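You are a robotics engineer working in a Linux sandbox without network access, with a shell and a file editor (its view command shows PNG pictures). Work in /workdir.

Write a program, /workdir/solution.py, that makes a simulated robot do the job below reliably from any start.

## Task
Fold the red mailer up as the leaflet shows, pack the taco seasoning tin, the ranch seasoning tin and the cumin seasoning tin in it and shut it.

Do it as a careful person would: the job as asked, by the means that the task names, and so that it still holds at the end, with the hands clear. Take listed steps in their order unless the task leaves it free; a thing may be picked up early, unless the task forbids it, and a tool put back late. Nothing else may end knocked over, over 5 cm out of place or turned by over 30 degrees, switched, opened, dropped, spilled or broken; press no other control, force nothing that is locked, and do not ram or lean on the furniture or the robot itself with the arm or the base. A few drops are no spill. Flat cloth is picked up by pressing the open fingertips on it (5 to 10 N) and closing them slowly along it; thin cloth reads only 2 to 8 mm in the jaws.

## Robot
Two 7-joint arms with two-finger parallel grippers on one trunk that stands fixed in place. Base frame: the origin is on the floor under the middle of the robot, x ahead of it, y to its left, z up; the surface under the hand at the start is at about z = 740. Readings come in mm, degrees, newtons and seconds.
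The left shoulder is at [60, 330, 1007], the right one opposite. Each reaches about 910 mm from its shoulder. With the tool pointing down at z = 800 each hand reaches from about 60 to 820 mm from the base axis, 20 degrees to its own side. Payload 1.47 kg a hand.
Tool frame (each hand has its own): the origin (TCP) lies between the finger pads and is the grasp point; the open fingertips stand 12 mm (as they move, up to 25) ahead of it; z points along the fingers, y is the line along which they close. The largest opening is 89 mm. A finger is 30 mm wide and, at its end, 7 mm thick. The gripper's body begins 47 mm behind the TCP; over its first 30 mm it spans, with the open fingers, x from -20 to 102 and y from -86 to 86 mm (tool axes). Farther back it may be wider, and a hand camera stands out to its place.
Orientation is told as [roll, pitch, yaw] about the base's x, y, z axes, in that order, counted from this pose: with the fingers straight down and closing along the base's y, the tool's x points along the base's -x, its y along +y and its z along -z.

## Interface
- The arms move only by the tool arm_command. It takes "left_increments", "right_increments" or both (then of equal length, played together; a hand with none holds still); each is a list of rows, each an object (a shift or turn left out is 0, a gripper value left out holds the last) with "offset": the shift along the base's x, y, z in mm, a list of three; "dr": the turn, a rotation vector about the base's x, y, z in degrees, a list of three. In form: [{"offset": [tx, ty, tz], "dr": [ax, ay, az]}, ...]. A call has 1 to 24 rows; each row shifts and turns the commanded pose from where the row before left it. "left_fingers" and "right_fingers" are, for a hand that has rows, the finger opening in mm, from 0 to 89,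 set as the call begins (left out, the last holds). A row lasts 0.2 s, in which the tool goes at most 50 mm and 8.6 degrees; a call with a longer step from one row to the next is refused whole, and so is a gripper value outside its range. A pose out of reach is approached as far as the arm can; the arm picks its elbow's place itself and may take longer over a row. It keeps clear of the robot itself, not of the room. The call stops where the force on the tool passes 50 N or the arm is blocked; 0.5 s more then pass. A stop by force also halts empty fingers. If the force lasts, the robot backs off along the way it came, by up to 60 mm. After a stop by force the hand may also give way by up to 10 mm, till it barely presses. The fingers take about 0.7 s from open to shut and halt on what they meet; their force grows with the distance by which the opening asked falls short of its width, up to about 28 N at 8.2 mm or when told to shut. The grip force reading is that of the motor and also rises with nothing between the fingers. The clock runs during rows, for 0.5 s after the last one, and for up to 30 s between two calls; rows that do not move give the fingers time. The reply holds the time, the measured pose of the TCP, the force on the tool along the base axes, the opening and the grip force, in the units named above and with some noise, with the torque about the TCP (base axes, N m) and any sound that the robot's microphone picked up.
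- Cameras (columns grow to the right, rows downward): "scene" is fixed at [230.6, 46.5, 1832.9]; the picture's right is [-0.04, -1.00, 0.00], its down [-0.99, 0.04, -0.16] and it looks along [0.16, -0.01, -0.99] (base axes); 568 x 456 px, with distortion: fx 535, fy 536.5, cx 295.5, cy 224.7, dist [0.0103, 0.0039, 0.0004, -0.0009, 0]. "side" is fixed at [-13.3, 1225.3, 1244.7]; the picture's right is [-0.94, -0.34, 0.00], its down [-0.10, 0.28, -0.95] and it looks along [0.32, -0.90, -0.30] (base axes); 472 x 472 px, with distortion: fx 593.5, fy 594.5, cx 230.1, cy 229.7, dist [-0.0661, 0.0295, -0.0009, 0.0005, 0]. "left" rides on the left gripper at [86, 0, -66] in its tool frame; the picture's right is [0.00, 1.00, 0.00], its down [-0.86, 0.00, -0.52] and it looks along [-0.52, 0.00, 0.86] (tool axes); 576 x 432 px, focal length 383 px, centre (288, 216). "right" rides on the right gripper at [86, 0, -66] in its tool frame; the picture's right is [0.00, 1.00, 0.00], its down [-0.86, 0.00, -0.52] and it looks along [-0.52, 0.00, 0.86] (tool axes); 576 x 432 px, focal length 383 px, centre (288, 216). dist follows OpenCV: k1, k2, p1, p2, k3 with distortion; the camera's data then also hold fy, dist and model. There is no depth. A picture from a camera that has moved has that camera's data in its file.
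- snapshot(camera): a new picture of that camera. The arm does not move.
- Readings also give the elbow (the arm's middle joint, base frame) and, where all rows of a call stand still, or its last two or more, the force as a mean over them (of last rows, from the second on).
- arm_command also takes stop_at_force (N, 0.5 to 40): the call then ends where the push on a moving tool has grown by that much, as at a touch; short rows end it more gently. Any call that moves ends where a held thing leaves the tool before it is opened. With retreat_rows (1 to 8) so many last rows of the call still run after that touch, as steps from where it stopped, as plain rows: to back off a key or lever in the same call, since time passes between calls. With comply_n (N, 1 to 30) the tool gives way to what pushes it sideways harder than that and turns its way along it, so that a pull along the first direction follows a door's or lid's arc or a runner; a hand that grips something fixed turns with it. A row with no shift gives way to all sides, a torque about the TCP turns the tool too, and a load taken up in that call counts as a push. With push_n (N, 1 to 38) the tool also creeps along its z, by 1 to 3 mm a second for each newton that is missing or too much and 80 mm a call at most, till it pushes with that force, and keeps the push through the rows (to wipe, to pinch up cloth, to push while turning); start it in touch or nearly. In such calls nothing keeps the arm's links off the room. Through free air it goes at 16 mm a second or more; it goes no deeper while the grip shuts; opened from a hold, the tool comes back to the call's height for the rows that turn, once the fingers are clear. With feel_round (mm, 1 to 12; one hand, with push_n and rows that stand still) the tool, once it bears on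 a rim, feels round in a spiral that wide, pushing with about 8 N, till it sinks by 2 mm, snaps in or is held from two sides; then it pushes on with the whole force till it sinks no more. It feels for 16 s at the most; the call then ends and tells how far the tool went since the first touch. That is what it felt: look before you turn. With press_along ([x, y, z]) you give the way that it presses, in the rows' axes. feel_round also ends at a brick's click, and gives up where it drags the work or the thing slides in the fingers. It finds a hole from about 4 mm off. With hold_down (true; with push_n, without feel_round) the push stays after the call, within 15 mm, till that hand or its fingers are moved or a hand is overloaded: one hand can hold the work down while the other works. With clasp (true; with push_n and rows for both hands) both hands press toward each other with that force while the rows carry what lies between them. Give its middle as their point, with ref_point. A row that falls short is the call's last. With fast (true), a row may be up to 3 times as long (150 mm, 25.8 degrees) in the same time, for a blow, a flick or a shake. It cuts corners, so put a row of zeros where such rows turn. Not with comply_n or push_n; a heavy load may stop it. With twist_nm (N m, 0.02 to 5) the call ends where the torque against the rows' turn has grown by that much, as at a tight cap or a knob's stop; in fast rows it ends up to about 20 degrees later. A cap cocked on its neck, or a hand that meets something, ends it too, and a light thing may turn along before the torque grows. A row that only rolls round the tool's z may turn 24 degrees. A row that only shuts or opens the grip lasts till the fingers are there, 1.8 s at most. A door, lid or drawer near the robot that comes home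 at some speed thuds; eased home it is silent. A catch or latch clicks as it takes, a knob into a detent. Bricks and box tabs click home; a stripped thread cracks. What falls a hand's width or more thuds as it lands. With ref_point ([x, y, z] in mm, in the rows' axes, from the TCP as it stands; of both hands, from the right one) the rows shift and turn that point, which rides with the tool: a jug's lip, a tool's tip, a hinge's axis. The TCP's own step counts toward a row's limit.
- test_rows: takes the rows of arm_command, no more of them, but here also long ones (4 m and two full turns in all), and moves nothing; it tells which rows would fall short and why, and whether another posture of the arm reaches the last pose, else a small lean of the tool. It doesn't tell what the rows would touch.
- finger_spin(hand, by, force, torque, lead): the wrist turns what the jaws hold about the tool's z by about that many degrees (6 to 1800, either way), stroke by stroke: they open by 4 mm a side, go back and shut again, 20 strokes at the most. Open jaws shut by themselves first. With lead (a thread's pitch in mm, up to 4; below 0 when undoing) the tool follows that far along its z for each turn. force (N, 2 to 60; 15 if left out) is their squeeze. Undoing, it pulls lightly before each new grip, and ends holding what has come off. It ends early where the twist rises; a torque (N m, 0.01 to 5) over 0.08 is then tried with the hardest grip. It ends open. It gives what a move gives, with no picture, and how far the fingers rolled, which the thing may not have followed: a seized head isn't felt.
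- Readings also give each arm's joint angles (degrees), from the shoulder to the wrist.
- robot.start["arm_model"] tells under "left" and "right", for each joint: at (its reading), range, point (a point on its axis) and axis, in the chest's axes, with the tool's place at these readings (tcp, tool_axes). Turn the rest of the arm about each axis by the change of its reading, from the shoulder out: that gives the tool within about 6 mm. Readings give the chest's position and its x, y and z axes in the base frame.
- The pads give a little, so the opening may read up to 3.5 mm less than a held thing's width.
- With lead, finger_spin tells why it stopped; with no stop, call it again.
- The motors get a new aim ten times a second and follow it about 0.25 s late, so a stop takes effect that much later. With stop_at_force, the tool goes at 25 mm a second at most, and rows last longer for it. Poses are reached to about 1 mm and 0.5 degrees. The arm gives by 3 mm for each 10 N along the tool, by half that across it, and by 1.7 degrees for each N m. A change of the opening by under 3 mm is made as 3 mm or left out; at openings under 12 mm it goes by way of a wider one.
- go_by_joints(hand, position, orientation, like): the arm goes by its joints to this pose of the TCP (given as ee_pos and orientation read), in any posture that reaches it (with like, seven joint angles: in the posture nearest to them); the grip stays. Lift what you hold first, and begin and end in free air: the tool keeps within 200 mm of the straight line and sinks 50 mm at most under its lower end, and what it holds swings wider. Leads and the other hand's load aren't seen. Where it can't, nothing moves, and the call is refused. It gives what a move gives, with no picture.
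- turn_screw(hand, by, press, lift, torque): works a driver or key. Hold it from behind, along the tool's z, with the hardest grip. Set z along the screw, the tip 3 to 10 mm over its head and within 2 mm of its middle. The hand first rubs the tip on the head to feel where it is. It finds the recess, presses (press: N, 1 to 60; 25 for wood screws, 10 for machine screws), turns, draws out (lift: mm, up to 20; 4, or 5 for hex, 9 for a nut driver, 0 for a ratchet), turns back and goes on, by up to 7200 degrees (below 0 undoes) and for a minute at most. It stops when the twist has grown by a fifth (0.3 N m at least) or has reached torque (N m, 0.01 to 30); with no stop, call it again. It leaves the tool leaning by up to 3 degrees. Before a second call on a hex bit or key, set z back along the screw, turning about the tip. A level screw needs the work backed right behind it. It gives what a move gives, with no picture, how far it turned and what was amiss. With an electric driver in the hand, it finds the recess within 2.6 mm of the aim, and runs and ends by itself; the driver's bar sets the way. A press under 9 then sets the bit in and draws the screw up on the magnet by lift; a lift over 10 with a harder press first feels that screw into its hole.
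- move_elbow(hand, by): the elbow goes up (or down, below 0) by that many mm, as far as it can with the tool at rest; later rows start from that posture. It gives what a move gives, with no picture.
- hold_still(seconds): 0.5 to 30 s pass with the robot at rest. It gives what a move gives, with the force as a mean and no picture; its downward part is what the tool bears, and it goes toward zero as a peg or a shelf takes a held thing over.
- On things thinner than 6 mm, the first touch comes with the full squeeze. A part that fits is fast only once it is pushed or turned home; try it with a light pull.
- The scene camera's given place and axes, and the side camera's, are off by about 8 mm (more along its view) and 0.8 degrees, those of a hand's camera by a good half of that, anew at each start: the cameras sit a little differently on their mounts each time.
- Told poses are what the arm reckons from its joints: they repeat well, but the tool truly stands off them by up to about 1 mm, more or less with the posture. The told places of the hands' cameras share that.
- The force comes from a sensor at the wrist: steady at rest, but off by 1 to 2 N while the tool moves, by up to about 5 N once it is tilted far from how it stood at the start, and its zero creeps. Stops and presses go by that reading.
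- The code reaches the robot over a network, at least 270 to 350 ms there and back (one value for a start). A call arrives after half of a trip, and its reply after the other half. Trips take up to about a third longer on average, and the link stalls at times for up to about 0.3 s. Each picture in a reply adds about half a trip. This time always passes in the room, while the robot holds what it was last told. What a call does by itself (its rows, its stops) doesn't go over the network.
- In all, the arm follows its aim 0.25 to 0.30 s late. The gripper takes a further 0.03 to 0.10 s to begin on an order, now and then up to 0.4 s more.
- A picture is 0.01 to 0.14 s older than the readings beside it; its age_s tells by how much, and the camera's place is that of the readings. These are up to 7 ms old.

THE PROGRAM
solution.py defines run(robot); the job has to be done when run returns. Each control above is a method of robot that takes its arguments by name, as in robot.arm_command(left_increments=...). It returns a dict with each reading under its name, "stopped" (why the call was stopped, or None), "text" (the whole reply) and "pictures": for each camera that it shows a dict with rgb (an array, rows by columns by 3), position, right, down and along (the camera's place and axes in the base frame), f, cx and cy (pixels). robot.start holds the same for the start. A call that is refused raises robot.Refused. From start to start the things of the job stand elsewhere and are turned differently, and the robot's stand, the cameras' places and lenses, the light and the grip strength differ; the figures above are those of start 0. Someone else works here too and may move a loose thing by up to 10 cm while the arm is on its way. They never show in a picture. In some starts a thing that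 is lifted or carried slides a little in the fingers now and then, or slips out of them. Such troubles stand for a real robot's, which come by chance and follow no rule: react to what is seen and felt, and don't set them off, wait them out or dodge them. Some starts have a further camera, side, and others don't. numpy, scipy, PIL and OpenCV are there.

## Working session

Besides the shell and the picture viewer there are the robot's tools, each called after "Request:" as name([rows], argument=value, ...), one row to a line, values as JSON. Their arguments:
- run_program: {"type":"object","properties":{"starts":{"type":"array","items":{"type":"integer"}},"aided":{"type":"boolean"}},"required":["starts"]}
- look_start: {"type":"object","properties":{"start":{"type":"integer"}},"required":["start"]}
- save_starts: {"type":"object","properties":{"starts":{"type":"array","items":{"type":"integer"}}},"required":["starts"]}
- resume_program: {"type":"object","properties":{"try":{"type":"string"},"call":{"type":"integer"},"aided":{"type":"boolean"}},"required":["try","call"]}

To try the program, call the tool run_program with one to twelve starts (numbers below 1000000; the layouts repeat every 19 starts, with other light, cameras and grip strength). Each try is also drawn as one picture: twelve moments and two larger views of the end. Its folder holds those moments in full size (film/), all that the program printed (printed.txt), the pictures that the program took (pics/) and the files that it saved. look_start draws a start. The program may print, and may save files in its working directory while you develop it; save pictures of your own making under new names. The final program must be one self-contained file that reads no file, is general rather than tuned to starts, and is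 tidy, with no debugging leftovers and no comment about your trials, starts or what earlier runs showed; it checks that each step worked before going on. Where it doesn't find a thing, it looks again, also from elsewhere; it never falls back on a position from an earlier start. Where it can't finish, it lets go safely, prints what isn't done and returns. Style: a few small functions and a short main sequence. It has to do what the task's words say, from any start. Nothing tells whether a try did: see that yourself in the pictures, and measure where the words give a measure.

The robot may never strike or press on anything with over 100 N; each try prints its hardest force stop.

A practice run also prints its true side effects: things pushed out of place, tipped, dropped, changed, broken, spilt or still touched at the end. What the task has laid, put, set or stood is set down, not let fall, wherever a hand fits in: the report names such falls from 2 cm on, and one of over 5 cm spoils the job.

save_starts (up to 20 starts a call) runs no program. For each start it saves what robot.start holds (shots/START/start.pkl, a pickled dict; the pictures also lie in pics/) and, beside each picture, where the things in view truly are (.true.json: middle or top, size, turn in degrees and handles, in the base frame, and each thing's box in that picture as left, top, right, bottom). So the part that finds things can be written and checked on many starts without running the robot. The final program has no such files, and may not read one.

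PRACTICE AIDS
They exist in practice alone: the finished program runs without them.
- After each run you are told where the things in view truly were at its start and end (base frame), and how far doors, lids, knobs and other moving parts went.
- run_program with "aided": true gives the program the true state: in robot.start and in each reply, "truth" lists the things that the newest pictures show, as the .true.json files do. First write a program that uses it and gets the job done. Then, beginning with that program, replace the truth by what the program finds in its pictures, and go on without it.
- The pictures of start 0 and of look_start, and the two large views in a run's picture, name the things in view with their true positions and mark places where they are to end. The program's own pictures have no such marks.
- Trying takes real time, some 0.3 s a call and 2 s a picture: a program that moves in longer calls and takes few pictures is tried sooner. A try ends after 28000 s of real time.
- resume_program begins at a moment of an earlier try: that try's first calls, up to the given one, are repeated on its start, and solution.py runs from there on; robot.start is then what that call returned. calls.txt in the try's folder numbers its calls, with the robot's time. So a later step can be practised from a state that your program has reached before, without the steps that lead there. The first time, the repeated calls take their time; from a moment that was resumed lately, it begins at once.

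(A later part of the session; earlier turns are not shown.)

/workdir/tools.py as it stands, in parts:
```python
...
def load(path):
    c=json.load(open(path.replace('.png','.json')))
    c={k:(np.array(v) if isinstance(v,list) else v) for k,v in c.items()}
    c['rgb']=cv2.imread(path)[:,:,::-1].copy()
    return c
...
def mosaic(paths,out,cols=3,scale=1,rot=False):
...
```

```bash
cd /workdir && cat runs/046*/printed.txt | cut -c1-230 | tail -150; ls runs/046*/ runs/046*/pics
```

```text
3 210s lid back R(65.4,80.6,115.9)F(-1.5,-3.6,0.3) B=92 F=92 Lbe=89 Lfe=89 Lid=-31 Rbe=79 T=1 box[1 3 0]/2/t0
4 213s lid set R(49.5,-0.2,100.3)F(-0.4,0.5,-0.4) B=92 F=92 Lbe=89 Lfe=89 Lid=-12 Rbe=79 Rfe=93 box[1 3 1]/1/t0
8 220s press R(18.5,-0.3,2.8)F(0.6,0.6,25.4) B=92 F=92 Lbe=89 Lfe=89 Rbe=79 Rfe=93
9 221s settle L(-101.6,3.3,3.8)F(2.6,5.4,2.0) R(18.5,-0.3,2.8)F(1.0,0.4,25.9) B=92 F=92 Lbe=88 Lfe=88 Rbe=79 Rfe=93
10 222s settle L(-101.9,3.3,3.8)F(0.4,1.2,3.8) R(18.5,-0.3,2.8)F(0.8,0.4,25.6) B=92 F=92 Lbe=88 Lfe=88 Rbe=79 Rfe=93
11 224s eased L(-102.1,3.4,5.1)F(1.4,3.7,-3.8) R(18.4,-0.3,2.8)F(0.8,0.1,25.9) B=90 F=90 Lbe=88 Lfe=87 Rbe=79 Rfe=93
12 225s eased L(-102.4,2.9,6.2)F(1.7,4.2,-4.6) R(18.4,-0.4,2.8)F(0.9,-0.1,26.0) B=89 F=89 Lbe=88 Lfe=87 Rbe=79 Rfe=93
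16 233s straddled L(-101.1,4.0,6.2)F(-0.2,0.4,4.0) R(99.1,0.4,3.2)F(0.2,-0.3,2.5) B=89 F=89 Lbe=88 Lfe=88 Rbe=82 Rfe=93 rq[58, 18, -26, 133, 15, 31, -160]
17 235s pinched L(-101.1,4.0,6.1)F(-0.4,0.5,4.3) R(99.6,0.9,3.3)F(0.2,0.1,3.0) B=90 Lbe=88 Lfe=88 Rbe=91 Rfe=91
18 237s settle L(-101.3,3.9,5.9)F(-0.3,1.4,3.0) R(99.5,0.8,3.1)F(4.4,-7.8,22.6) B=90 Lbe=88 Lfe=88 Rbe=91 Rfe=91
19 238s settle L(-101.2,3.9,5.8)F(-0.1,1.1,4.1) R(99.4,0.8,3.1)F(-0.0,-0.9,14.6) B=90 Lbe=88 Lfe=88 Rbe=91 Rfe=91 rq[57, 18, -25, 134, 16, 30, -160]
20 239s settle L(-101.2,3.9,5.8)F(-0.1,1.5,3.3) R(99.5,0.8,3.0)F(2.3,-1.9,21.5) B=90 Lbe=88 Lfe=88 Rbe=91 Rfe=91
22 245s ear L(-41.3,30.4,12.2)F(-0.4,-0.4,0.5) R(99.4,1.9,3.0)F(2.5,-2.1,21.2) B=90 F=90 Lbe=160 Lfe=86 Lid=-12 Rbe=91 Rfe=91
23 247s ear set L(-72.0,8.5,85.2)F(0.1,-0.0,-0.1) B=90 F=90 Lbe=88 Lfe=86 Lid=-12 Rbe=91 Rfe=91
27 256s push L(-248.9,-7.8,-0.2)F(-5.0,-0.8,3.8) R(99.2,2.1,3.0)F(2.2,-2.0,21.2) B=90 F=90 Lbe=88 Lfe=86 Rbe=91 Rfe=91
28 258s push L(-248.8,-7.9,-0.1)F(-8.5,0.0,2.5) R(99.3,2.1,3.0)F(2.4,-1.7,21.3) B=90 F=90 Lbe=88 Lfe=86 Rbe=91 Rfe=91
29 259s push L(-248.7,-7.9,-0.1)F(-10.8,0.1,2.6) R(99.3,2.1,3.0)F(2.7,-1.8,21.3) B=90 F=90 Lbe=88 Lfe=86 Rbe=91 Rfe=91
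shift [ 1.10363398e+00 -2.45055972e-16  0.00000000e+00] [-6.86046366  0.72812093  0.54202519]
30 262s peeled L(-229.0,-8.3,44.1)F(-8.5,-0.5,6.1) R(99.8,2.0,2.8)F(3.1,-1.0,20.8) B=90 F=90 Lbe=88 Lfe=86 Li=36 Lt=12 Rbe=91 Rfe=91 Lsum~47@3
31 264s rising L(-218.9,-8.0,51.9)F(-6.2,-1.8,7.2) R(99.8,2.0,2.8)F(3.6,-1.7,21.5) B=90 F=90 Lbe=88 Lfe=86 Li=49 Lt=10 Rbe=91 Rfe=91 Lsum~59@3
32 266s round L(-259.3,-8.2,6.7)F(-0.0,-0.3,0.2) R(99.8,2.0,2.8)F(3.7,-1.7,21.7) B=90 F=90 Lfe=86 Li=21 Lid=-12 Rbe=91 Rfe=91 Lsum~21@1
33 268s lifted L(-214.2,-8.1,44.3)F(-1.0,-0.5,-0.6) R(99.7,2.1,2.8)F(3.7,-1.6,21.6) B=90 F=90 Lbe=88 Lfe=86 Li=32 Lo=11 Lt=6 Rbe=91 Rfe=91 Lsum~50@18 box[1 0 1]/0/t1 rq[57, 18, -25, 134, 16, 30, -160]
34 271s rising L(-128.4,-7.6,100.4)F(-1.1,0.4,1.2) R(99.7,2.1,2.8)F(3.5,-2.3,22.0) B=90 Lbe=88 Lfe=87 Li=51 Lo=58 Lt=13 Rbe=91 Rfe=91 Lsum~122@61
35 274s round L(-216.7,-7.7,13.0)F(-0.2,-0.6,0.0) R(99.7,2.1,2.8)F(3.4,-1.8,21.5) B=90 F=90 Lbe=88 Lfe=86 Li=24 Lo=26 Lt=1 Rbe=91 Rfe=91 Lsum~52@32
36 277s up L(-116.0,-8.4,69.9)F(-1.1,-0.3,-0.4) R(104.5,2.9,2.9)F(9.4,-0.3,23.1) B=90 Lbe=89 Lfe=89 Li=16 Lo=86 Rbe=92 Rfe=92 Lsum~102@72 box[6 1 1]/0/t0
37 280s crease 0.7 L(-95.7,-6.7,66.2)F(-13.8,-4.3,11.8) R(104.4,2.9,2.9)F(9.0,-0.3,22.8) B=90 Lbe=101 Lfe=100 Li=21 Lo=91 Lt=57 Rbe=92 Rfe=92 Lsum~168@68 box[6 1 0]/0/t0
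38 284s crease 0.1 L(-85.6,-8.5,71.6)F(0.2,0.6,3.5) R(104.0,2.9,2.9)F(8.3,-0.6,23.0) B=90 Lbe=89 Lfe=89 Li=35 Lo=86 Lt=51 Rbe=92 Rfe=92 Lsum~173@69 box[5 1 0]/0/t0
39 286s roll 76.6 L(-89.1,-7.6,55.0)F(0.4,1.2,2.0) R(103.7,2.7,2.9)F(7.9,-0.4,22.7) B=90 Lbe=90 Lfe=90 Li=45 Lo=89 Lt=64 Rbe=92 Rfe=92 Lsum~198@68 box[5 1 0]/0/t0
40 288s roll 51.4 L(-83.7,-7.9,37.9)F(0.3,-0.1,1.6) R(103.6,2.7,2.9)F(7.8,-0.3,22.6) F=90 Lbe=89 Lfe=89 Li=43 Lo=88 Lt=87 Rbe=92 Rfe=92 B~83 Lsum~218@65 box[5 1 0]/0/t0
41 290s roll 39.9 L(-87.6,-7.6,24.5)F(1.4,0.5,2.3) R(103.1,3.0,3.0)F(6.8,-0.3,22.4) F=90 Lbe=90 Lfe=90 Li=51 Lo=89 Lt=98 Rbe=92 Rfe=92 B~83 Lsum~238@64 box[5 1 0]/0/t0
42 292s roll 26.2 L(-89.7,-8.7,23.4)F(3.0,0.3,-0.3) R(102.0,3.0,3.0)F(5.1,-0.1,21.6) F=90 Lbe=90 Lfe=90 Li=61 Lo=89 Lt=98 Rbe=92 Rfe=92 B~84 Lsum~249@64 box[4 1 1]/0/t0
43 293s roll 19.2 L(-93.1,-8.2,24.1)F(2.3,-1.3,2.0) R(100.8,3.0,3.1)F(2.4,0.7,20.3) F=90 Lbe=90 Lfe=90 Li=82 Lo=89 Lt=85 Rbe=92 Rfe=92 B~83 Lsum~256@65 box[2 1 0]/0/t0
44 295s roll 16.8 L(-95.5,8.1,18.7)F(1.9,-1.7,11.6) R(99.9,3.4,2.9)F(0.7,2.3,18.7) B=89 F=90 Lbe=90 Lfe=90 Li=98 Lo=89 Lt=74 Rbe=92 Rfe=92 Lsum~261@66 box[2 5 0]/-2/t0 lq[61, 13, -32, 144, -74, 6, -77]
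45 297s roll 16.8 L(-95.5,8.6,15.9)F(0.9,-1.9,17.5) R(99.9,3.4,2.9)F(0.8,2.3,18.5) B=89 F=90 Lbe=90 Lfe=90 Li=99 Lo=89 Lt=74 Rbe=92 Rfe=92 Lsum~261@66 box[2 5 0]/-2/t0 lq[61, 14, -33, 143, -76, 5, -75]
46 298s roll 16.8 L(-95.5,8.5,15.5)F(1.7,-0.9,22.5) R(99.9,3.4,2.9)F(0.8,2.5,18.7) B=89 F=90 Lbe=90 Lfe=90 Li=99 Lo=89 Lt=74 Rbe=92 Rfe=92 Lsum~261@66 box[1 5 0]/-2/t0 lq[61, 14, -33, 144, -75, 5, -76]
47 300s roll 15.7 L(-96.2,8.1,15.0)F(3.7,1.9,27.2) R(100.0,3.5,2.9)F(1.3,1.5,19.9) B=89 F=90 Lbe=90 Lfe=90 Li=102 Lo=90 Lt=72 Rbe=92 Rfe=92 Lsum~264@67 box[1 5 0]/-2/t0 lq[60, 14, -32, 144, -74, 6, -77]
   TEXT heard: click, click | heard=click, click
48 302s roll 14.7 L(-97.4,6.8,13.1)F(-0.0,-0.8,21.8) R(99.6,3.4,2.9)F(0.9,2.0,18.6) B=89 F=90 Lbe=90 Lfe=90 Li=91 Lo=90 Lt=88 Rbe=92 Rfe=91 Lsum~270@65 box[1 4 0]/-2/t0 lq[60, 14, -32, 144, -73, 5, -77]
49 304s locked L(-97.6,0.0,30.2)F(0.3,-0.0,0.2) R(99.6,3.4,2.9)F(0.8,1.9,19.4) B=89 Lbe=90 Lfe=90 Li=91 Lo=90 Lt=88 Rbe=92 Rfe=91 Lsum~269@65 box[1 4 1]/-2/t0
52 309s clamped 9.4 L(-100.0,0.4,2.8)F(-0.4,-1.2,4.0) R(98.6,2.8,2.9)F(0.7,1.3,19.0) B=89 F=90 Lbe=90 Lfe=90 Li=92 Lo=90 Lt=88 Rbe=92 Rfe=91 Lsum~270@65
53 310s settle L(-99.9,0.5,2.8)F(-3.4,-7.2,21.3) R(98.6,2.7,2.9)F(0.4,2.2,18.3) B=89 F=90 Lbe=90 Lfe=90 Li=92 Lo=90 Lt=88 Rbe=92 Rfe=91 Lsum~270@65
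54 312s settle L(-99.9,0.5,2.8)F(-1.1,-1.0,18.0) R(98.6,2.7,2.8)F(0.8,1.7,18.6) B=89 F=90 Lbe=90 Lfe=90 Li=92 Lo=90 Lt=88 Rbe=92 Rfe=91 Lsum~270@65
56 318s ear L(-99.7,0.6,2.6)F(-1.6,-1.2,19.3) R(41.6,30.4,12.2)F(-0.2,-0.6,-0.6) B=88 F=88 Lbe=90 Lfe=90 Li=92 Lo=90 Lt=88 Lid=-12 Rbe=161 Rfe=93 Lsum~270@65 rq[72, 22, -33, 134, 1, 15, -137]
57 320s ear set R(73.0,9.7,85.2)F(-0.4,0.1,-0.5) B=88 F=88 Lbe=90 Lfe=90 Li=92 Lo=90 Lt=88 Lid=-12 Rbe=90 Rfe=93 Lsum~270@65
61 329s push L(-99.6,1.8,2.4)F(-1.1,-1.5,16.7) R(249.4,-7.2,0.1)F(6.1,0.1,3.9) B=88 F=88 Lbe=90 Lfe=90 Li=92 Lo=90 Lt=88 Rfe=93 Lsum~270@65
62 330s push L(-99.9,1.9,2.4)F(-2.0,-1.6,19.3) R(249.1,-7.4,0.2)F(10.0,0.4,2.4) B=88 F=88 Lbe=90 Lfe=90 Li=92 Lo=90 Lt=88 Rfe=93 Lsum~270@65
shift [-6.66254716e-01 -7.37421682e-15  0.00000000e+00] [-5.37106928 -0.54217546  0.49154487]
63 333s peeled L(-101.1,2.0,2.5)F(-4.4,-1.4,20.1) R(230.9,-7.3,43.3)F(8.1,-0.6,5.1) B=88 F=88 Lbe=90 Lfe=90 Li=92 Lo=90 Lt=88 Rfe=93 Ri=31 Lsum~270@65 Rsum~44@3
64 335s rising L(-101.2,2.0,2.4)F(-3.9,-1.1,16.3) R(219.6,-7.1,52.2)F(5.9,-0.5,5.7) B=88 F=88 Lbe=90 Lfe=90 Li=92 Lo=90 Lt=88 Rfe=93 Ri=47 Lsum~270@65 Rsum~58@3
65 337s round L(-101.0,2.0,2.4)F(-3.7,-0.2,18.9) R(259.3,-7.3,5.8)F(-0.1,0.3,-0.5) B=88 F=88 Lbe=90 Lfe=90 Li=92 Lo=90 Lt=88 Lid=-12 Ri=20 Lsum~270@65 Rsum~19@2
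66 339s lifted L(-100.8,2.0,2.4)F(-3.9,-1.3,19.8) R(214.4,-8.2,46.0)F(0.8,0.8,-0.9) B=88 F=88 Lbe=90 Lfe=90 Li=92 Lo=90 Lt=88 Rfe=93 Ri=31 Ro=12 Lsum~270@65 Rsum~50@18
67 342s rising L(-100.6,2.0,2.4)F(-2.5,0.2,16.2) R(128.8,-7.6,101.2)F(1.0,0.4,1.0) B=88 F=88 Lbe=90 Lfe=90 Li=92 Lo=90 Lt=88 Rbe=90 Rfe=93 Ri=52 Ro=57 Lsum~270@65 Rsum~123@61
68 345s round L(-100.6,2.0,2.2)F(-3.1,-1.5,19.5) R(216.9,-7.7,14.0)F(-0.1,0.5,-0.2) B=88 F=88 Lbe=90 Lfe=90 Li=92 Lo=90 Lt=88 Rfe=93 Ri=24 Ro=25 Lsum~270@65 Rsum~51@31
69 347s up L(-103.9,2.1,2.4)F(-8.6,-0.8,18.7) R(170.6,-6.1,15.4)F(17.2,-1.5,8.0) B=88 F=88 Lbe=90 Lfe=90 Li=92 Lo=90 Lt=88 Rbe=90 Rfe=92 Ri=28 Ro=25 Lsum~270@65 Rsum~55@31 box[-4  1  0]/0/t0
70 348s up L(-106.9,2.4,2.3)F(-12.9,0.0,18.7) R(158.9,-4.3,32.3)F(26.3,-3.8,21.5) B=88 F=88 Lbe=90 Lfe=90 Li=92 Lo=90 Lt=88 Rbe=90 Rfe=92 Ri=20 Ro=40 Lsum~270@65 Rsum~60@47 box[-7  2  0]/0/t0
71 350s up L(-107.0,2.5,2.3)F(-12.5,0.6,18.5) R(135.6,-4.7,52.2)F(8.1,-1.0,13.5) B=88 F=88 Lbe=90 Lfe=90 Li=92 Lo=90 Lt=88 Rbe=90 Rfe=92 Ri=5 Ro=67 Lsum~270@65 Rsum~67@65 box[-7  2  0]/0/t0
72 351s up L(-103.4,2.3,2.4)F(-7.3,-0.1,18.5) R(122.6,-8.2,62.9)F(0.9,0.5,-1.1) B=88 F=88 Lbe=90 Lfe=90 Li=92 Lo=90 Lt=88 Rbe=90 Rfe=92 Ri=10 Ro=83 Lsum~270@65 Rsum~93@72 box[-3  1  1]/0/t0
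73 352s up L(-103.3,2.3,2.4)F(-7.0,-0.3,19.2) R(115.3,-8.1,69.3)F(1.0,0.4,-0.8) B=88 F=88 Lbe=90 Lfe=90 Li=92 Lo=90 Lt=88 Rbe=90 Rfe=92 Ri=11 Ro=89 Lsum~270@65 Rsum~101@72 box[-3  1  1]/0/t0
74 354s crease 1.1 L(-103.5,2.3,2.4)F(-7.1,1.1,17.0) R(97.0,-4.9,67.1)F(14.9,-4.8,14.9) B=88 F=88 Lbe=90 Lfe=90 Li=92 Lo=90 Lt=88 Rbe=110 Rfe=110 Ri=17 Ro=91 Lsum~270@65 Rsum~167@68 box[-3  2  0]/0/t0
75 358s crease -1.0 L(-102.3,2.2,2.3)F(-5.8,0.1,19.6) R(86.6,-7.5,71.3)F(-0.5,1.3,3.0) B=88 F=88 Lbe=90 Lfe=90 Li=92 Lo=90 Lt=88 Rbe=90 Rfe=93 Ri=33 Ro=86 Lsum~270@65 Rsum~176@69 box[-2  1  0]/0/t0
76 361s roll 76.3 L(-101.9,2.2,2.3)F(-5.1,-0.1,19.5) R(92.2,-7.4,54.6)F(-0.9,0.6,1.7) B=88 F=88 Lbe=90 Lfe=90 Li=92 Lo=90 Lt=88 Rbe=90 Rfe=93 Ri=40 Ro=89 Lsum~270@65 Rsum~198@67 box[-2  0  0]/0/t0
77 363s roll 51.4 L(-101.5,2.1,2.3)F(-5.0,-0.3,19.7) R(86.0,-8.0,38.2)F(-0.7,0.4,1.3) B=88 F=88 Lbe=90 Lfe=90 Li=92 Lo=90 Lt=88 Rbe=90 Rfe=93 Ri=38 Ro=89 Lsum~270@65 Rsum~217@65 box[-2  0  0]/0/t0
78 365s roll 39.9 L(-101.2,2.1,2.3)F(-4.4,-0.1,19.3) R(90.5,-7.6,24.1)F(-1.3,-0.1,1.6) B=88 F=88 Lbe=90 Lfe=90 Li=92 Lo=90 Lt=88 Rbe=90 Rfe=90 Ri=51 Ro=89 Lsum~270@65 Rsum~238@64 box[-2  0  0]/0/t0
79 366s roll 26.2 L(-100.7,2.0,2.4)F(-2.9,-0.8,16.5) R(93.2,-7.5,24.2)F(-3.1,0.9,-0.8) B=88 F=88 Lbe=90 Lfe=90 Li=92 Lo=90 Lt=88 Rbe=90 Rfe=90 Ri=61 Ro=89 Lsum~270@65 Rsum~250@64
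80 368s roll 18.5 L(-100.2,2.0,2.4)F(-2.3,-0.3,17.6) R(95.6,-7.4,25.5)F(-2.2,0.2,2.6) B=88 F=88 Lbe=90 Lfe=90 Li=92 Lo=90 Lt=88 Rbe=90 Rfe=90 Ri=84 Ro=89 Lsum~270@65 Rsum~256@65
81 370s roll 16.4 L(-99.6,2.8,2.4)F(-1.1,0.1,18.3) R(97.5,8.6,17.6)F(-2.3,-1.9,9.1) B=88 F=88 Lbe=90 Lfe=90 Li=92 Lo=90 Lt=88 Rbe=90 Rfe=90 Ri=100 Ro=89 Lsum~270@65 Rsum~262@67 box[0 3 0]/1/t0 rq[95, 22, -61, 150, -27, -3, -111]
82 371s roll 16.4 L(-99.6,2.8,2.4)F(-1.4,0.2,18.2) R(97.2,8.3,16.1)F(-1.3,-0.6,19.7) B=88 F=88 Lbe=90 Lfe=90 Li=92 Lo=90 Lt=88 Rbe=90 Rfe=90 Ri=100 Ro=89 Lsum~270@65 Rsum~262@67 box[0 3 0]/1/t0 rq[94, 21, -60, 150, -27, -3, -111]
83 373s roll 11.5 L(-99.6,2.8,2.5)F(-0.6,1.4,15.8) R(99.9,8.5,15.4)F(1.8,-1.5,21.6) B=88 F=88 Lbe=90 Lfe=90 Li=92 Lo=90 Lt=88 Rbe=90 Rfe=90 Ri=108 Ro=90 Lsum~270@65 Rsum~268@67 box[0 3 0]/1/t0 rq[93, 21, -59, 150, -28, -1, -111]
   TEXT heard: click, click | heard=click, click
84 375s roll 14.7 L(-99.4,2.8,2.4)F(-0.3,0.5,14.7) R(98.8,7.5,14.1)F(0.7,-0.2,13.2) B=88 F=88 Lbe=90 Lfe=90 Li=92 Lo=90 Lt=88 Rbe=90 Rfe=90 Ri=94 Ro=90 Lsum~271@65 Rsum~269@65 box[0 2 0]/1/t0 rq[92, 21, -58, 150, -28, -2, -111]
85 377s locked L(-99.3,2.6,2.4)F(-0.2,0.3,15.1) R(99.6,0.7,30.1)F(-0.5,0.2,-0.3) B=88 F=88 Lbe=90 Lfe=90 Li=92 Lo=90 Lt=88 Rbe=90 Rfe=90 Ri=94 Ro=90 Lsum~270@65 Rsum~269@65
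92 398s tin 45.8 L(-263.6,289.1,20.6)F(-0.1,0.4,0.1) B=89 Lbe=90 Li=92 Lo=90 Lt=87 Lid=-12 Rfe=90 Rw=-1 Ro=90 Rt=85 Lsum~269@65
weight [ 0.1 -0.4 -0.5]
96 411s tin down 45.8 L(36.4,26.4,24.1)F(-0.3,-0.1,1.5) B=89 F=89 Lbe=90 Li=92 Lid=-12 Rbe=90 Rfe=90 Ri=94 Rw=-1 Ro=90 Rt=85 Lsum~269@65 Rsum~269@65
100 422s tin 46.9 L(-236.7,160.8,20.9)F(-0.2,0.4,-0.3) B=89 Lbe=90 Lfe=90 Li=92 Lo=90 Lt=87 Lid=-12 Rw=-1 Rt=85 Lsum~269@65
weight [ 0.4  0.2 -0.3]
   TEXT heard: thud | stopped in row 12 (left hand): the held thing left the tool; the commanded pose is now the measured one | heard=thud
104 433s tin down 42.7 L(-35.7,25.2,23.7)F(0.0,0.0,0.2) B=89 F=89 Lbe=90 Lfe=90 Li=92 Lo=90 Lt=87 Lid=-12 Rbe=90 Ri=94 Lsum~269@65 Rsum~269@65
111 455s tin 46.5 R(303.2,85.8,21.1)F(-0.7,-0.1,-0.6) B=89 F=89 Lt=87 Lid=-12 Rbe=90 Rfe=90 Ri=94 Rw=-1 Ro=90 Rt=85 Rsum~269@65
weight [-0.5 -0.6 -0.7]
114 464s tin down 46.5 R(-0.1,-18.5,25.1)F(-0.1,-0.3,1.3) B=89 F=89 Lbe=90 Lfe=90 Li=92 Lo=90 Lt=87 Rfe=90 Ri=94 Ro=90 Rt=85 Lsum~269@65 Rsum~269@65
PACKED
123 488s tuck held 2.8 L(-20.4,61.0,193.8)F(0.6,0.7,0.0) B=91 Lbe=90 Li=92 Lo=90 Lt=87 Lid=-3 Rw=-1 Ro=90 Rt=85 T=2 Lsum~269@65 box[ 0 -3  1]/0/t0
125 493s wing L(-20.2,60.5,193.3)F(-1.3,-1.9,-0.1) R(127.2,61.4,139.8)F(1.0,2.2,-0.6) B=91 Lt=87 Lid=-5 Rbe=90 Rfe=90 Ri=94 Rw=32 Ro=90 Rt=85 T=4 Rsum~269@65 box[-2 -9  1]/-1/t0
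126 495s wing L(-22.2,61.5,193.2)F(-3.0,-0.6,0.1) R(93.9,50.8,140.4)F(2.6,0.3,1.1) B=91 Lt=87 Lid=-6 Rbe=90 Rfe=90 Ri=94 Rw=102 Ro=90 Rt=85 T=5 Rsum~269@65 box[ -4 -10   1]/0/t0
127 497s wing L(-19.7,61.3,194.2)F(-0.9,1.7,0.6) R(62.1,57.2,139.6)F(0.4,-1.3,-0.8) B=91 Lt=87 Lid=-6 Rbe=90 Rfe=90 Ri=94 Rw=154 Ro=90 Rt=85 T=5 Rsum~269@66 box[ 0 -8  1]/0/t0
128 500s wing pinched 11.5 L(-19.4,60.9,193.7)F(0.8,1.5,0.0) R(62.3,58.4,139.5)F(-0.8,-1.3,-0.2) B=91 Lt=87 Lid=-5 Rbe=90 Rfe=90 Ri=94 Rw=170 Ro=90 Rt=85 T=4 Rsum~268@65 box[ 1 -6  1]/0/t0
129 502s wing set L(-19.5,60.7,193.7)F(-0.0,0.6,-0.2) R(160.6,51.2,140.4)F(-0.6,-0.1,-0.2) B=91 Lt=87 Lid=-4 Rbe=90 Rfe=90 Ri=94 Rw=92 Ro=90 Rt=85 T=3 Rsum~269@65 box[ 0 -6  1]/0/t0
131 508s handed L(-239.9,53.0,263.3)F(-0.0,0.2,0.0) R(190.4,60.0,269.5)F(-0.5,0.1,-0.4) Lbe=90 Lt=87 Lid=-8 Rbe=90 Rfe=90 Ri=94 Rw=92 Ro=90 Rt=85 T=2 B~90 Rsum~269@65 box[ 0 -6  0]/0/t0
135 518s tuck held 2.8 R(20.1,61.7,194.4)F(-0.5,0.6,0.0) B=91 Lbe=90 Lt=87 Lid=-3 Rbe=90 Ri=94 Rw=92 Ro=90 Rt=85 T=2 Rsum~269@65 box[ 0 -2  1]/0/t0
138 529s wing L(-126.9,62.5,140.0)F(-1.6,1.5,-0.2) R(20.2,60.6,193.7)F(1.1,-2.1,-0.2) B=91 Lbe=90 Lfe=90 Li=92 Lw=31 Lo=90 Lt=87 Lid=-5 Rw=92 Rt=85 T=4 Lsum~269@65 box[ 2 -9  1]/1/t0
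139 530s wing L(-93.9,51.8,140.2)F(-3.6,-0.1,1.0) R(21.9,62.0,194.2)F(2.8,-1.0,-0.4) B=91 Lbe=90 Lfe=90 Li=92 Lw=102 Lo=90 Lt=87 Lid=-6 Rw=92 Rt=85 T=5 Lsum~269@65 box[  3 -10   1]/0/t0
140 532s wing L(-62.0,58.6,140.1)F(-0.4,-2.4,-0.5) R(19.5,61.4,194.5)F(0.1,1.3,-0.2) B=91 Lbe=90 Lfe=90 Li=92 Lw=156 Lo=90 Lt=87 Lid=-5 Rw=92 Rt=85 T=4 Lsum~269@65 box[ 0 -7  1]/0/t0
141 534s wing pinched 12.2 L(-62.1,58.8,140.5)F(0.2,-2.2,-0.4) R(19.5,61.3,194.1)F(-0.8,1.2,-0.4) B=91 Lbe=90 Lfe=90 Li=92 Lw=171 Lo=90 Lt=87 Lid=-5 Rw=92 Rt=85 T=4 Lsum~269@65 box[-1 -6  1]/0/t0
142 537s wing set L(-160.5,52.1,140.2)F(-0.2,-0.8,0.0) R(19.6,61.1,194.0)F(-0.6,-0.0,-0.5) B=91 Lbe=90 Lfe=90 Li=92 Lw=92 Lo=90 Lt=87 Lid=-4 Rw=92 Rt=85 T=3 Lsum~269@65 box[ 0 -6  1]/0/t0
145 545s press L(-96.6,-24.3,67.6)F(0.8,-1.3,15.3) B=91 F=90 Lbe=90 Lfe=90 Li=92 Lw=92 Lo=90 Lt=87 Lid=-4 Rw=92 T=3 Lsum~269@65
146 547s tuck L(-96.7,-24.3,67.6)F(0.5,-0.9,15.0) R(19.4,97.5,187.9)F(-0.4,-1.9,2.6) B=88 F=90 Lbe=90 Lfe=90 Li=92 Lw=92 Lo=90 Lt=87 Lid=-16 Rw=92 T=37 Lsum~269@65
147 549s tuck L(-96.8,-24.1,67.6)F(0.4,-0.8,15.2) R(19.1,128.4,170.7)F(-0.1,-0.9,5.5) B=86 F=90 Lbe=90 Lfe=90 Li=92 Lw=92 Lo=90 Lt=87 Lid=-30 Rw=92 T=76 Lsum~269@65
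148 550s tuck L(-96.9,-24.1,67.6)F(0.5,-0.7,15.0) R(18.8,139.6,157.1)F(-0.6,0.3,5.4) B=87 F=90 Lbe=90 Lfe=90 Li=92 Lw=92 Lo=90 Lt=87 Lid=-40 Rw=92 T=103 Lsum~269@65
150 554s tuck set L(-97.0,-24.1,67.6)F(0.0,-0.8,15.4) R(19.6,64.7,238.3)F(-0.4,-0.4,0.0) B=90 F=90 Lbe=90 Lfe=90 Li=92 Lw=92 Lo=90 Lt=87 Lid=-18 Rw=92 T=52 Lsum~269@65
153 565s lid L(-96.8,-24.9,67.5)F(-0.1,-0.9,15.3) R(-10.6,-8.0,179.9)F(-0.3,0.6,0.6) B=91 F=90 Lbe=90 Lfe=90 Li=92 Lw=92 Lo=90 Lt=87 Lid=17 Rw=92 T=52 Lsum~269@65
154 567s lid L(-96.8,-24.9,67.5)F(-0.1,-1.0,15.3) R(-10.0,-26.8,150.8)F(-0.8,0.5,2.2) B=91 F=90 Lbe=90 Lfe=90 Li=92 Lw=92 Lo=90 Lt=87 Lid=35 Rw=92 T=52 Lsum~269@65
155 569s lid L(-96.8,-24.9,67.5)F(-0.2,-0.7,15.4) R(-10.6,-28.3,129.9)F(-1.3,-0.6,2.6) F=90 Lbe=90 Lfe=90 Li=92 Lw=92 Lo=90 Lt=87 Lid=40 Rw=92 Rt=85 T=73 B~111 Lsum~269@65
156 570s lid L(-96.8,-24.9,67.5)F(-0.1,-0.7,15.3) R(-10.8,-17.2,114.4)F(-1.3,-1.8,5.2) B=91 F=90 Lbe=90 Lfe=90 Li=92 Lw=92 Lo=90 Lt=87 Lid=42 Rw=92 T=94 Lsum~269@65
   TEXT stopped in row 3 (right hand): the held thing left the tool; the commanded pose is now the measured one
158 573s lid L(-96.8,-25.0,68.8)F(-0.7,-1.5,3.8) R(-11.1,-4.5,103.4)F(-0.6,-0.5,5.6) B=91 F=90 Lbe=90 Lfe=90 Li=92 Lw=92 Lo=90 Lt=87 Lid=42 Rw=92 T=115 Lsum~269@65
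159 575s lid L(-96.8,-25.0,68.8)F(-0.7,-1.2,3.7) R(-10.8,-10.5,88.7)F(-1.7,-0.2,5.2) B=91 F=90 Lbe=90 Lfe=90 Li=92 Lw=92 Lo=90 Lt=87 Lid=55 Rw=92 T=116 Lsum~269@65
160 576s lid L(-96.7,-25.0,68.9)F(-0.7,-1.4,3.6) R(-11.2,-13.4,81.7)F(-0.5,-0.4,5.8) B=91 F=90 Lbe=90 Lfe=90 Li=92 Lw=93 Lo=90 Lt=87 Lid=61 Rw=92 T=115 Lsum~269@65
162 580s lid L(-126.8,-25.5,97.4)F(0.0,-0.6,0.2) R(-10.0,-26.6,67.0)F(-0.5,-0.0,3.5) B=91 F=90 Lbe=90 Lfe=90 Li=92 Lw=92 Lo=90 Lt=87 Lid=83 Rw=92 T=66 Lsum~269@65 box[0 7 0]/0/t0
163 582s lid free L(-126.8,-25.5,97.3)F(0.1,-0.8,0.1) R(-9.9,-26.6,116.8)F(-0.4,-0.4,-0.1) F=90 Lbe=90 Lfe=90 Li=92 Lw=92 Lo=90 Lt=87 Lid=52 Rw=92 Rt=85 T=66 B~113 Lsum~269@65 box[0 7 0]/0/t0
165 585s lid R(0.7,-44.2,72.4)F(-0.5,-0.7,2.7) F=91 Lbe=90 Lfe=90 Li=92 Lw=92 Lo=90 Lt=87 Lid=86 Rw=92 Rt=85 T=57 B~129 Lsum~269@65 box[6 7 0]/0/t0
166 587s lid R(0.3,-43.8,70.0)F(1.8,-2.8,10.4) F=91 Lbe=90 Lfe=90 Li=92 Lw=92 Lo=90 Lt=87 Lid=87 Rw=92 Rt=85 T=49 B~129 Lsum~269@65 box[6 7 0]/0/t0
167 589s lid R(0.0,-43.8,69.3)F(4.2,-5.0,17.2) F=91 Lbe=90 Lfe=90 Li=92 Lw=92 Lo=90 Lt=87 Lid=87 Rw=92 Rt=85 T=42 B~130 Lsum~269@65 box[6 7 0]/0/t0
168 590s lid R(-0.2,-43.3,68.4)F(6.0,-6.7,23.3) F=91 Lbe=90 Lfe=90 Li=92 Lw=92 Lo=90 Lt=87 Lid=87 Rw=92 Rt=85 T=36 B~130 Lsum~269@65 box[6 8 0]/0/t0
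169 592s lid free R(0.4,-44.4,117.1)F(-0.6,-0.9,0.3) F=91 Lbe=90 Lfe=90 Li=92 Lw=92 Lo=90 Lt=87 Lid=63 Rw=92 Rt=85 T=53 B~118 Lsum~269@65 box[6 8 0]/0/t0
171 600s end L(-126.9,-25.5,97.4)F(0.0,-0.7,0.3) R(330.3,-43.3,259.5)F(-0.5,-0.3,-0.3) B=91 F=91 Lbe=90 Lfe=90 Li=92 Lw=92 Lo=90 Lt=87 Lid=54 Ri=94 Rt=85 T=53 Lsum~269@65 Rsum~269@65 box[6 8 0]/0/t0
runs/046_start11/:
calls.txt
film
film.png
pics
printed.txt
solution.py

runs/046_start11/pics:
198_scene.json
198_scene.png
231_scene.json
231_scene.png
288_scene.json
288_scene.png
```

```bash
cd /workdir && python3 -c "
from tools import *
mosaic([f'shots/{n}/pics/000_scene.png' for n in (0,2,6,7,12,17)],'v/a.png',3,0.9)
" && ls runs/003*/pics runs/004*/pics | head -60; cat shots/2/pics/000_scene.json; python3 -c "
import json
d=json.load(open('/workdir/shots/2/pics/000_scene.true.json'))
print(d.keys())
for t in d['things']: print(t)
"
```

```text
runs/003_start0/pics:
000_left.json
000_left.png
000_right.json
000_right.png
000_scene.json
000_scene.png
000_side.json
000_side.png
002_right.json
002_right.png
004_right.json
004_right.png
007_right.json
007_right.png
009_right.json
009_right.png
011_right.json
011_right.png
019_side.json
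019_side.png
023_side.json
023_side.png
026_side.json
026_side.png

runs/004_start0/pics:
000_left.json
000_left.png
000_right.json
000_right.png
000_scene.json
000_scene.png
000_side.json
000_side.png
006_right.json
006_right.png
009_right.json
009_right.png
012_right.json
012_right.png
015_right.json
015_right.png
017_right.json
017_right.png
020_right.json
020_right.png
022_right.json
022_right.png
025_right.json
025_right.png
{"position": [650.3, -39.5, 1830.2], "right": [-0.0004, 0.999, 0.0439], "down": [1.0, 0.0005, -0.0019], "along": [-0.0019, 0.0439, -0.999], "f": 372.3, "cx": 295.5, "cy": 224.7, "fy": 373.3, "dist": [0.0103, 0.0039, 0.0004, -0.0009, 0], "model": "radial", "age_s": 0.046}dict_keys(['time_s', 'things'])
{'name': 'red mailer', 'centre': [512.0, -2.0, 741.0], 'size': [206.0, 123.0, 3.0], 'yaw': -111.0, 'tilt': 0, 'foot_top_z': [740.0, 743.0], 'box': [255, 145, 337, 211]}
{'name': 'taco seasoning tin', 'centre': [701.0, 188.0, 757.0], 'size': [47.0, 47.0, 34.0], 'yaw': -115.0, 'tilt': 0, 'foot_top_z': [740.0, 774.0], 'box': [353, 236, 371, 253]}
{'name': 'red mailer inside', 'top': [516.0, -4.0, 743.0], 'size': [162.0, 96.0], 'yaw': -111.0}
{'name': 'ranch seasoning tin', 'centre': [651.0, 357.0, 757.0], 'size': [47.0, 47.0, 34.0], 'yaw': 38.0, 'tilt': 0, 'foot_top_z': [740.0, 774.0], 'box': [410, 219, 430, 235]}
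{'name': 'cumin seasoning tin', 'centre': [817.0, -230.0, 757.0], 'size': [47.0, 47.0, 34.0], 'yaw': -176.0, 'tilt': 0, 'foot_top_z': [740.0, 774.0], 'box': [206, 275, 225, 293]}
{'name': 'red mailer right front ear', 'centre': [380.0, -87.0, 741.0], 'handles': [[376.0, -109.0, 741.0]], 'moves': 'turns', 'axis': [-0.93, 0.37, 0.0], 'pivot': [388.0, -61.0, 741.0], 'now': -0.0, 'shut_open': [90.0, 0.0], 'box': [255, 122, 280, 145]}
{'name': 'red mailer right outer wall', 'centre': [462.0, -128.0, 741.0], 'moves': 'turns', 'axis': [-0.93, 0.37, 0.0], 'pivot': [474.0, -98.0, 741.0], 'now': 0.0, 'shut_open': [90.0, 0.0], 'box': [235, 136, 272, 184]}
{'name': 'red mailer right wall top', 'centre': [450.0, -160.0, 741.0], 'moves': 'turns', 'axis': [-0.93, 0.37, 0.0], 'pivot': [451.0, -157.0, 741.0], 'now': 0.0, 'shut_open': [90.0, 0.0], 'box': [234, 136, 250, 175]}
{'name': 'red mailer right inner wall', 'centre': [437.0, -192.0, 741.0], 'handles': [[429.0, -214.0, 741.0]], 'moves': 'turns', 'axis': [-0.93, 0.37, 0.0], 'pivot': [449.0, -163.0, 741.0], 'now': 0.0, 'shut_open': [90.0, 0.0], 'box': [214, 130, 249, 174]}
{'name': 'red mailer left front ear', 'centre': [473.0, 150.0, 741.0], 'handles': [[485.0, 169.0, 741.0]], 'moves': 'turns', 'axis': [0.93, -0.37, 0.0], 'pivot': [461.0, 125.0, 741.0], 'now': -0.0, 'shut_open': [90.0, 0.0], 'box': [337, 153, 360, 178]}
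{'name': 'red mailer front wall', 'centre': [426.0, 32.0, 741.0], 'moves': 'turns', 'axis': [0.37, 0.93, 0.0], 'pivot': [455.0, 20.0, 741.0], 'now': 0.0, 'shut_open': [90.0, 0.0], 'box': [272, 125, 344, 172]}
{'name': 'red mailer right back ear', 'centre': [551.0, -154.0, 741.0], 'handles': [[539.0, -173.0, 741.0]], 'moves': 'turns', 'axis': [-0.93, 0.37, 0.0], 'pivot': [563.0, -129.0, 741.0], 'now': 0.0, 'shut_open': [90.0, 0.0], 'box': [232, 179, 256, 204]}
{'name': 'red mailer left wall top', 'centre': [574.0, 156.0, 741.0], 'moves': 'turns', 'axis': [0.93, -0.37, 0.0], 'pivot': [573.0, 153.0, 741.0], 'now': 0.0, 'shut_open': [90.0, 0.0], 'box': [342, 181, 359, 220]}
{'name': 'red mailer left outer wall', 'centre': [561.0, 123.0, 741.0], 'moves': 'turns', 'axis': [0.93, -0.37, 0.0], 'pivot': [550.0, 94.0, 741.0], 'now': 0.0, 'shut_open': [90.0, 0.0], 'box': [321, 172, 357, 220]}
{'name': 'red mailer left inner wall', 'centre': [587.0, 188.0, 741.0], 'handles': [[595.0, 209.0, 741.0]], 'moves': 'turns', 'axis': [0.93, -0.37, 0.0], 'pivot': [575.0, 159.0, 741.0], 'now': 0.0, 'shut_open': [90.0, 0.0], 'box': [344, 183, 378, 226]}
{'name': 'red mailer back wall', 'centre': [599.0, -36.0, 741.0], 'moves': 'turns', 'axis': [-0.37, -0.93, 0.0], 'pivot': [569.0, -25.0, 741.0], 'now': -0.0, 'shut_open': [90.0, 0.0], 'box': [248, 185, 320, 231]}
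```

View /workdir/v/a.png

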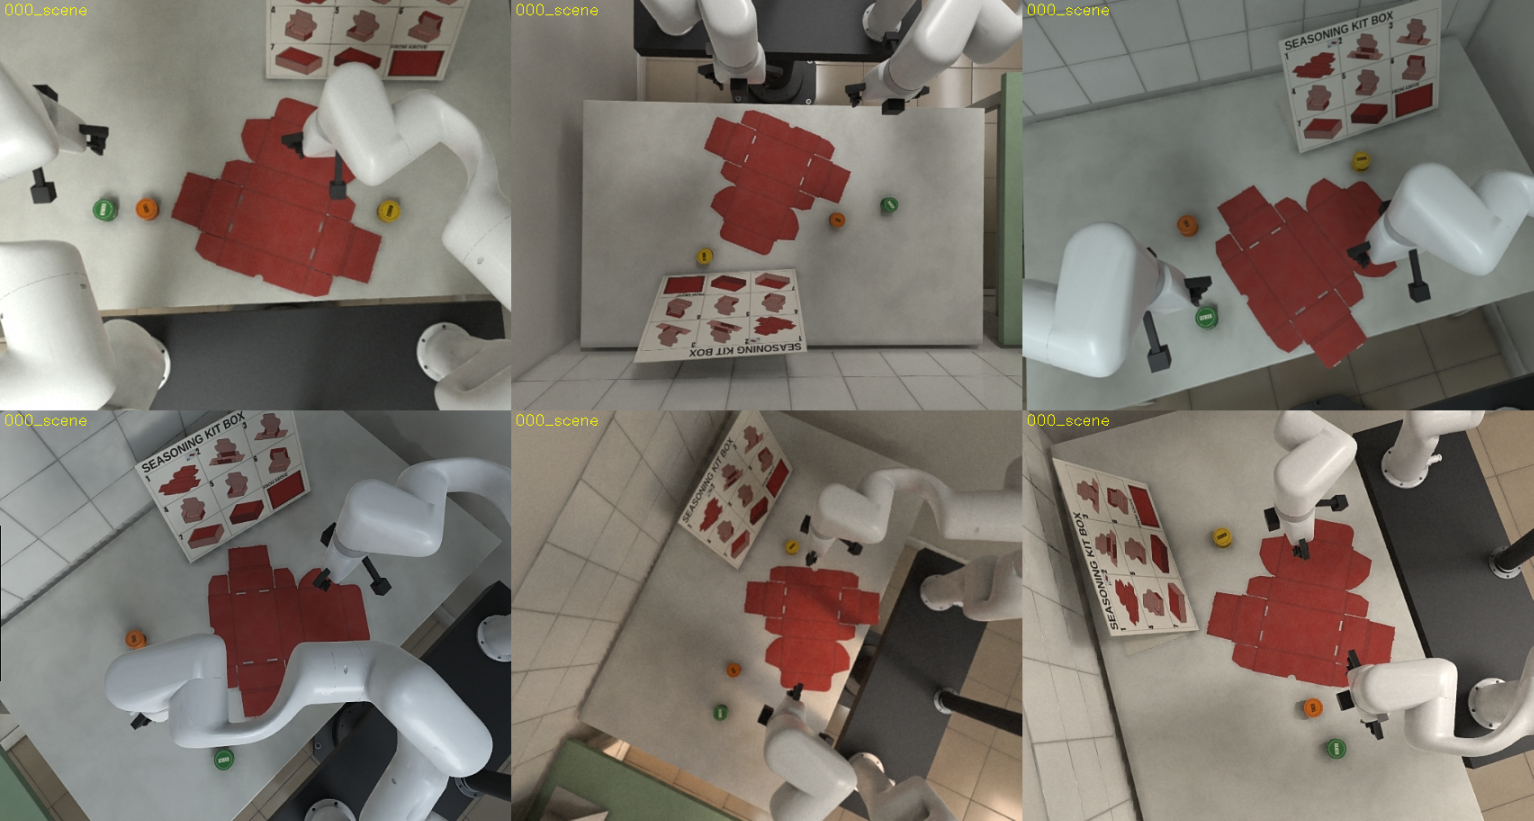

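```bash
cd /workdir && python3 -c "
from tools import *
import glob
mosaic(sorted(glob.glob('runs/046*/pics/*.png'))+sorted(glob.glob('runs/004*/pics/0[012]?_right.png'))[1:7],'v/a.png',3,0.9)
"; ls runs/046*/film; for d in runs/0[234]*; do echo $d $(ls $d/pics/*.png 2>/dev/null| grep -v /000_ | xargs -n1 basename 2>/dev/null| tr '\n' ' '); done
```

```text
00_196s.png
01_220s.png
02_245s.png
03_274s.png
04_304s.png
05_342s.png
06_390s.png
07_434s.png
08_477s.png
09_532s.png
10_592s.png
11_600s.png
runs/020_start1 018_scene.png 031_scene.png 040_scene.png
runs/020_start11 022_scene.png
runs/020_start14 023_right.png 025_scene.png
runs/020_start4 022_scene.png
runs/021_start1 014_scene.png 052_scene.png
runs/021_start11 014_scene.png 053_scene.png
runs/021_start14 014_scene.png 052_scene.png
runs/022_start0 011_scene.png 053_scene.png
runs/022_start1 011_scene.png 050_scene.png
runs/022_start11 013_scene.png 052_scene.png
runs/023_start0 011_scene.png 018_scene.png
runs/023_start1 011_scene.png 018_scene.png
runs/023_start11 011_scene.png
runs/024_start0 076_scene.png 087_scene.png
runs/025_start0 077_scene.png 088_scene.png
runs/026_start0
runs/026_start11
runs/026_start2
runs/027_start11 087_left.png
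runs/027_start2 098_left.png
runs/027_start4 096_left.png 103_left.png 106_scene.png 107_right.png
runs/028_start11 088_left.png 095_left.png 098_scene.png 099_right.png
runs/029_start11 076_left.png 103_right.png 111_right.png 113_scene.png 114_right.png
runs/030_start11 114_right.png 139_left.png 142_scene.png 143_right.png
runs/031_start11 120_right.png 124_scene.png 125_left.png
runs/032_start11 123_right.png 127_scene.png 128_left.png
runs/033_start11 125_right.png 128_scene.png 129_left.png
runs/034_start11 129_right.png 133_scene.png 134_left.png
runs/035_start11 130_right.png 136_scene.png 137_left.png
runs/036_start11 133_right.png 142_scene.png 143_left.png
runs/037_start11 131_right.png 136_scene.png 137_left.png
runs/038_start11 129_right.png 135_scene.png 136_left.png
runs/039_start11 123_right.png 133_right.png 137_scene.png 138_left.png
runs/040_start11
runs/041_start11 141_scene.png 142_left.png
runs/042_start11 150_scene.png 151_left.png
runs/043_start11 163_scene.png 164_right.png
runs/044_start11 165_scene.png 166_right.png
runs/045_start11 163_scene.png 164_right.png
runs/046_start11 198_scene.png 231_scene.png 288_scene.png
```

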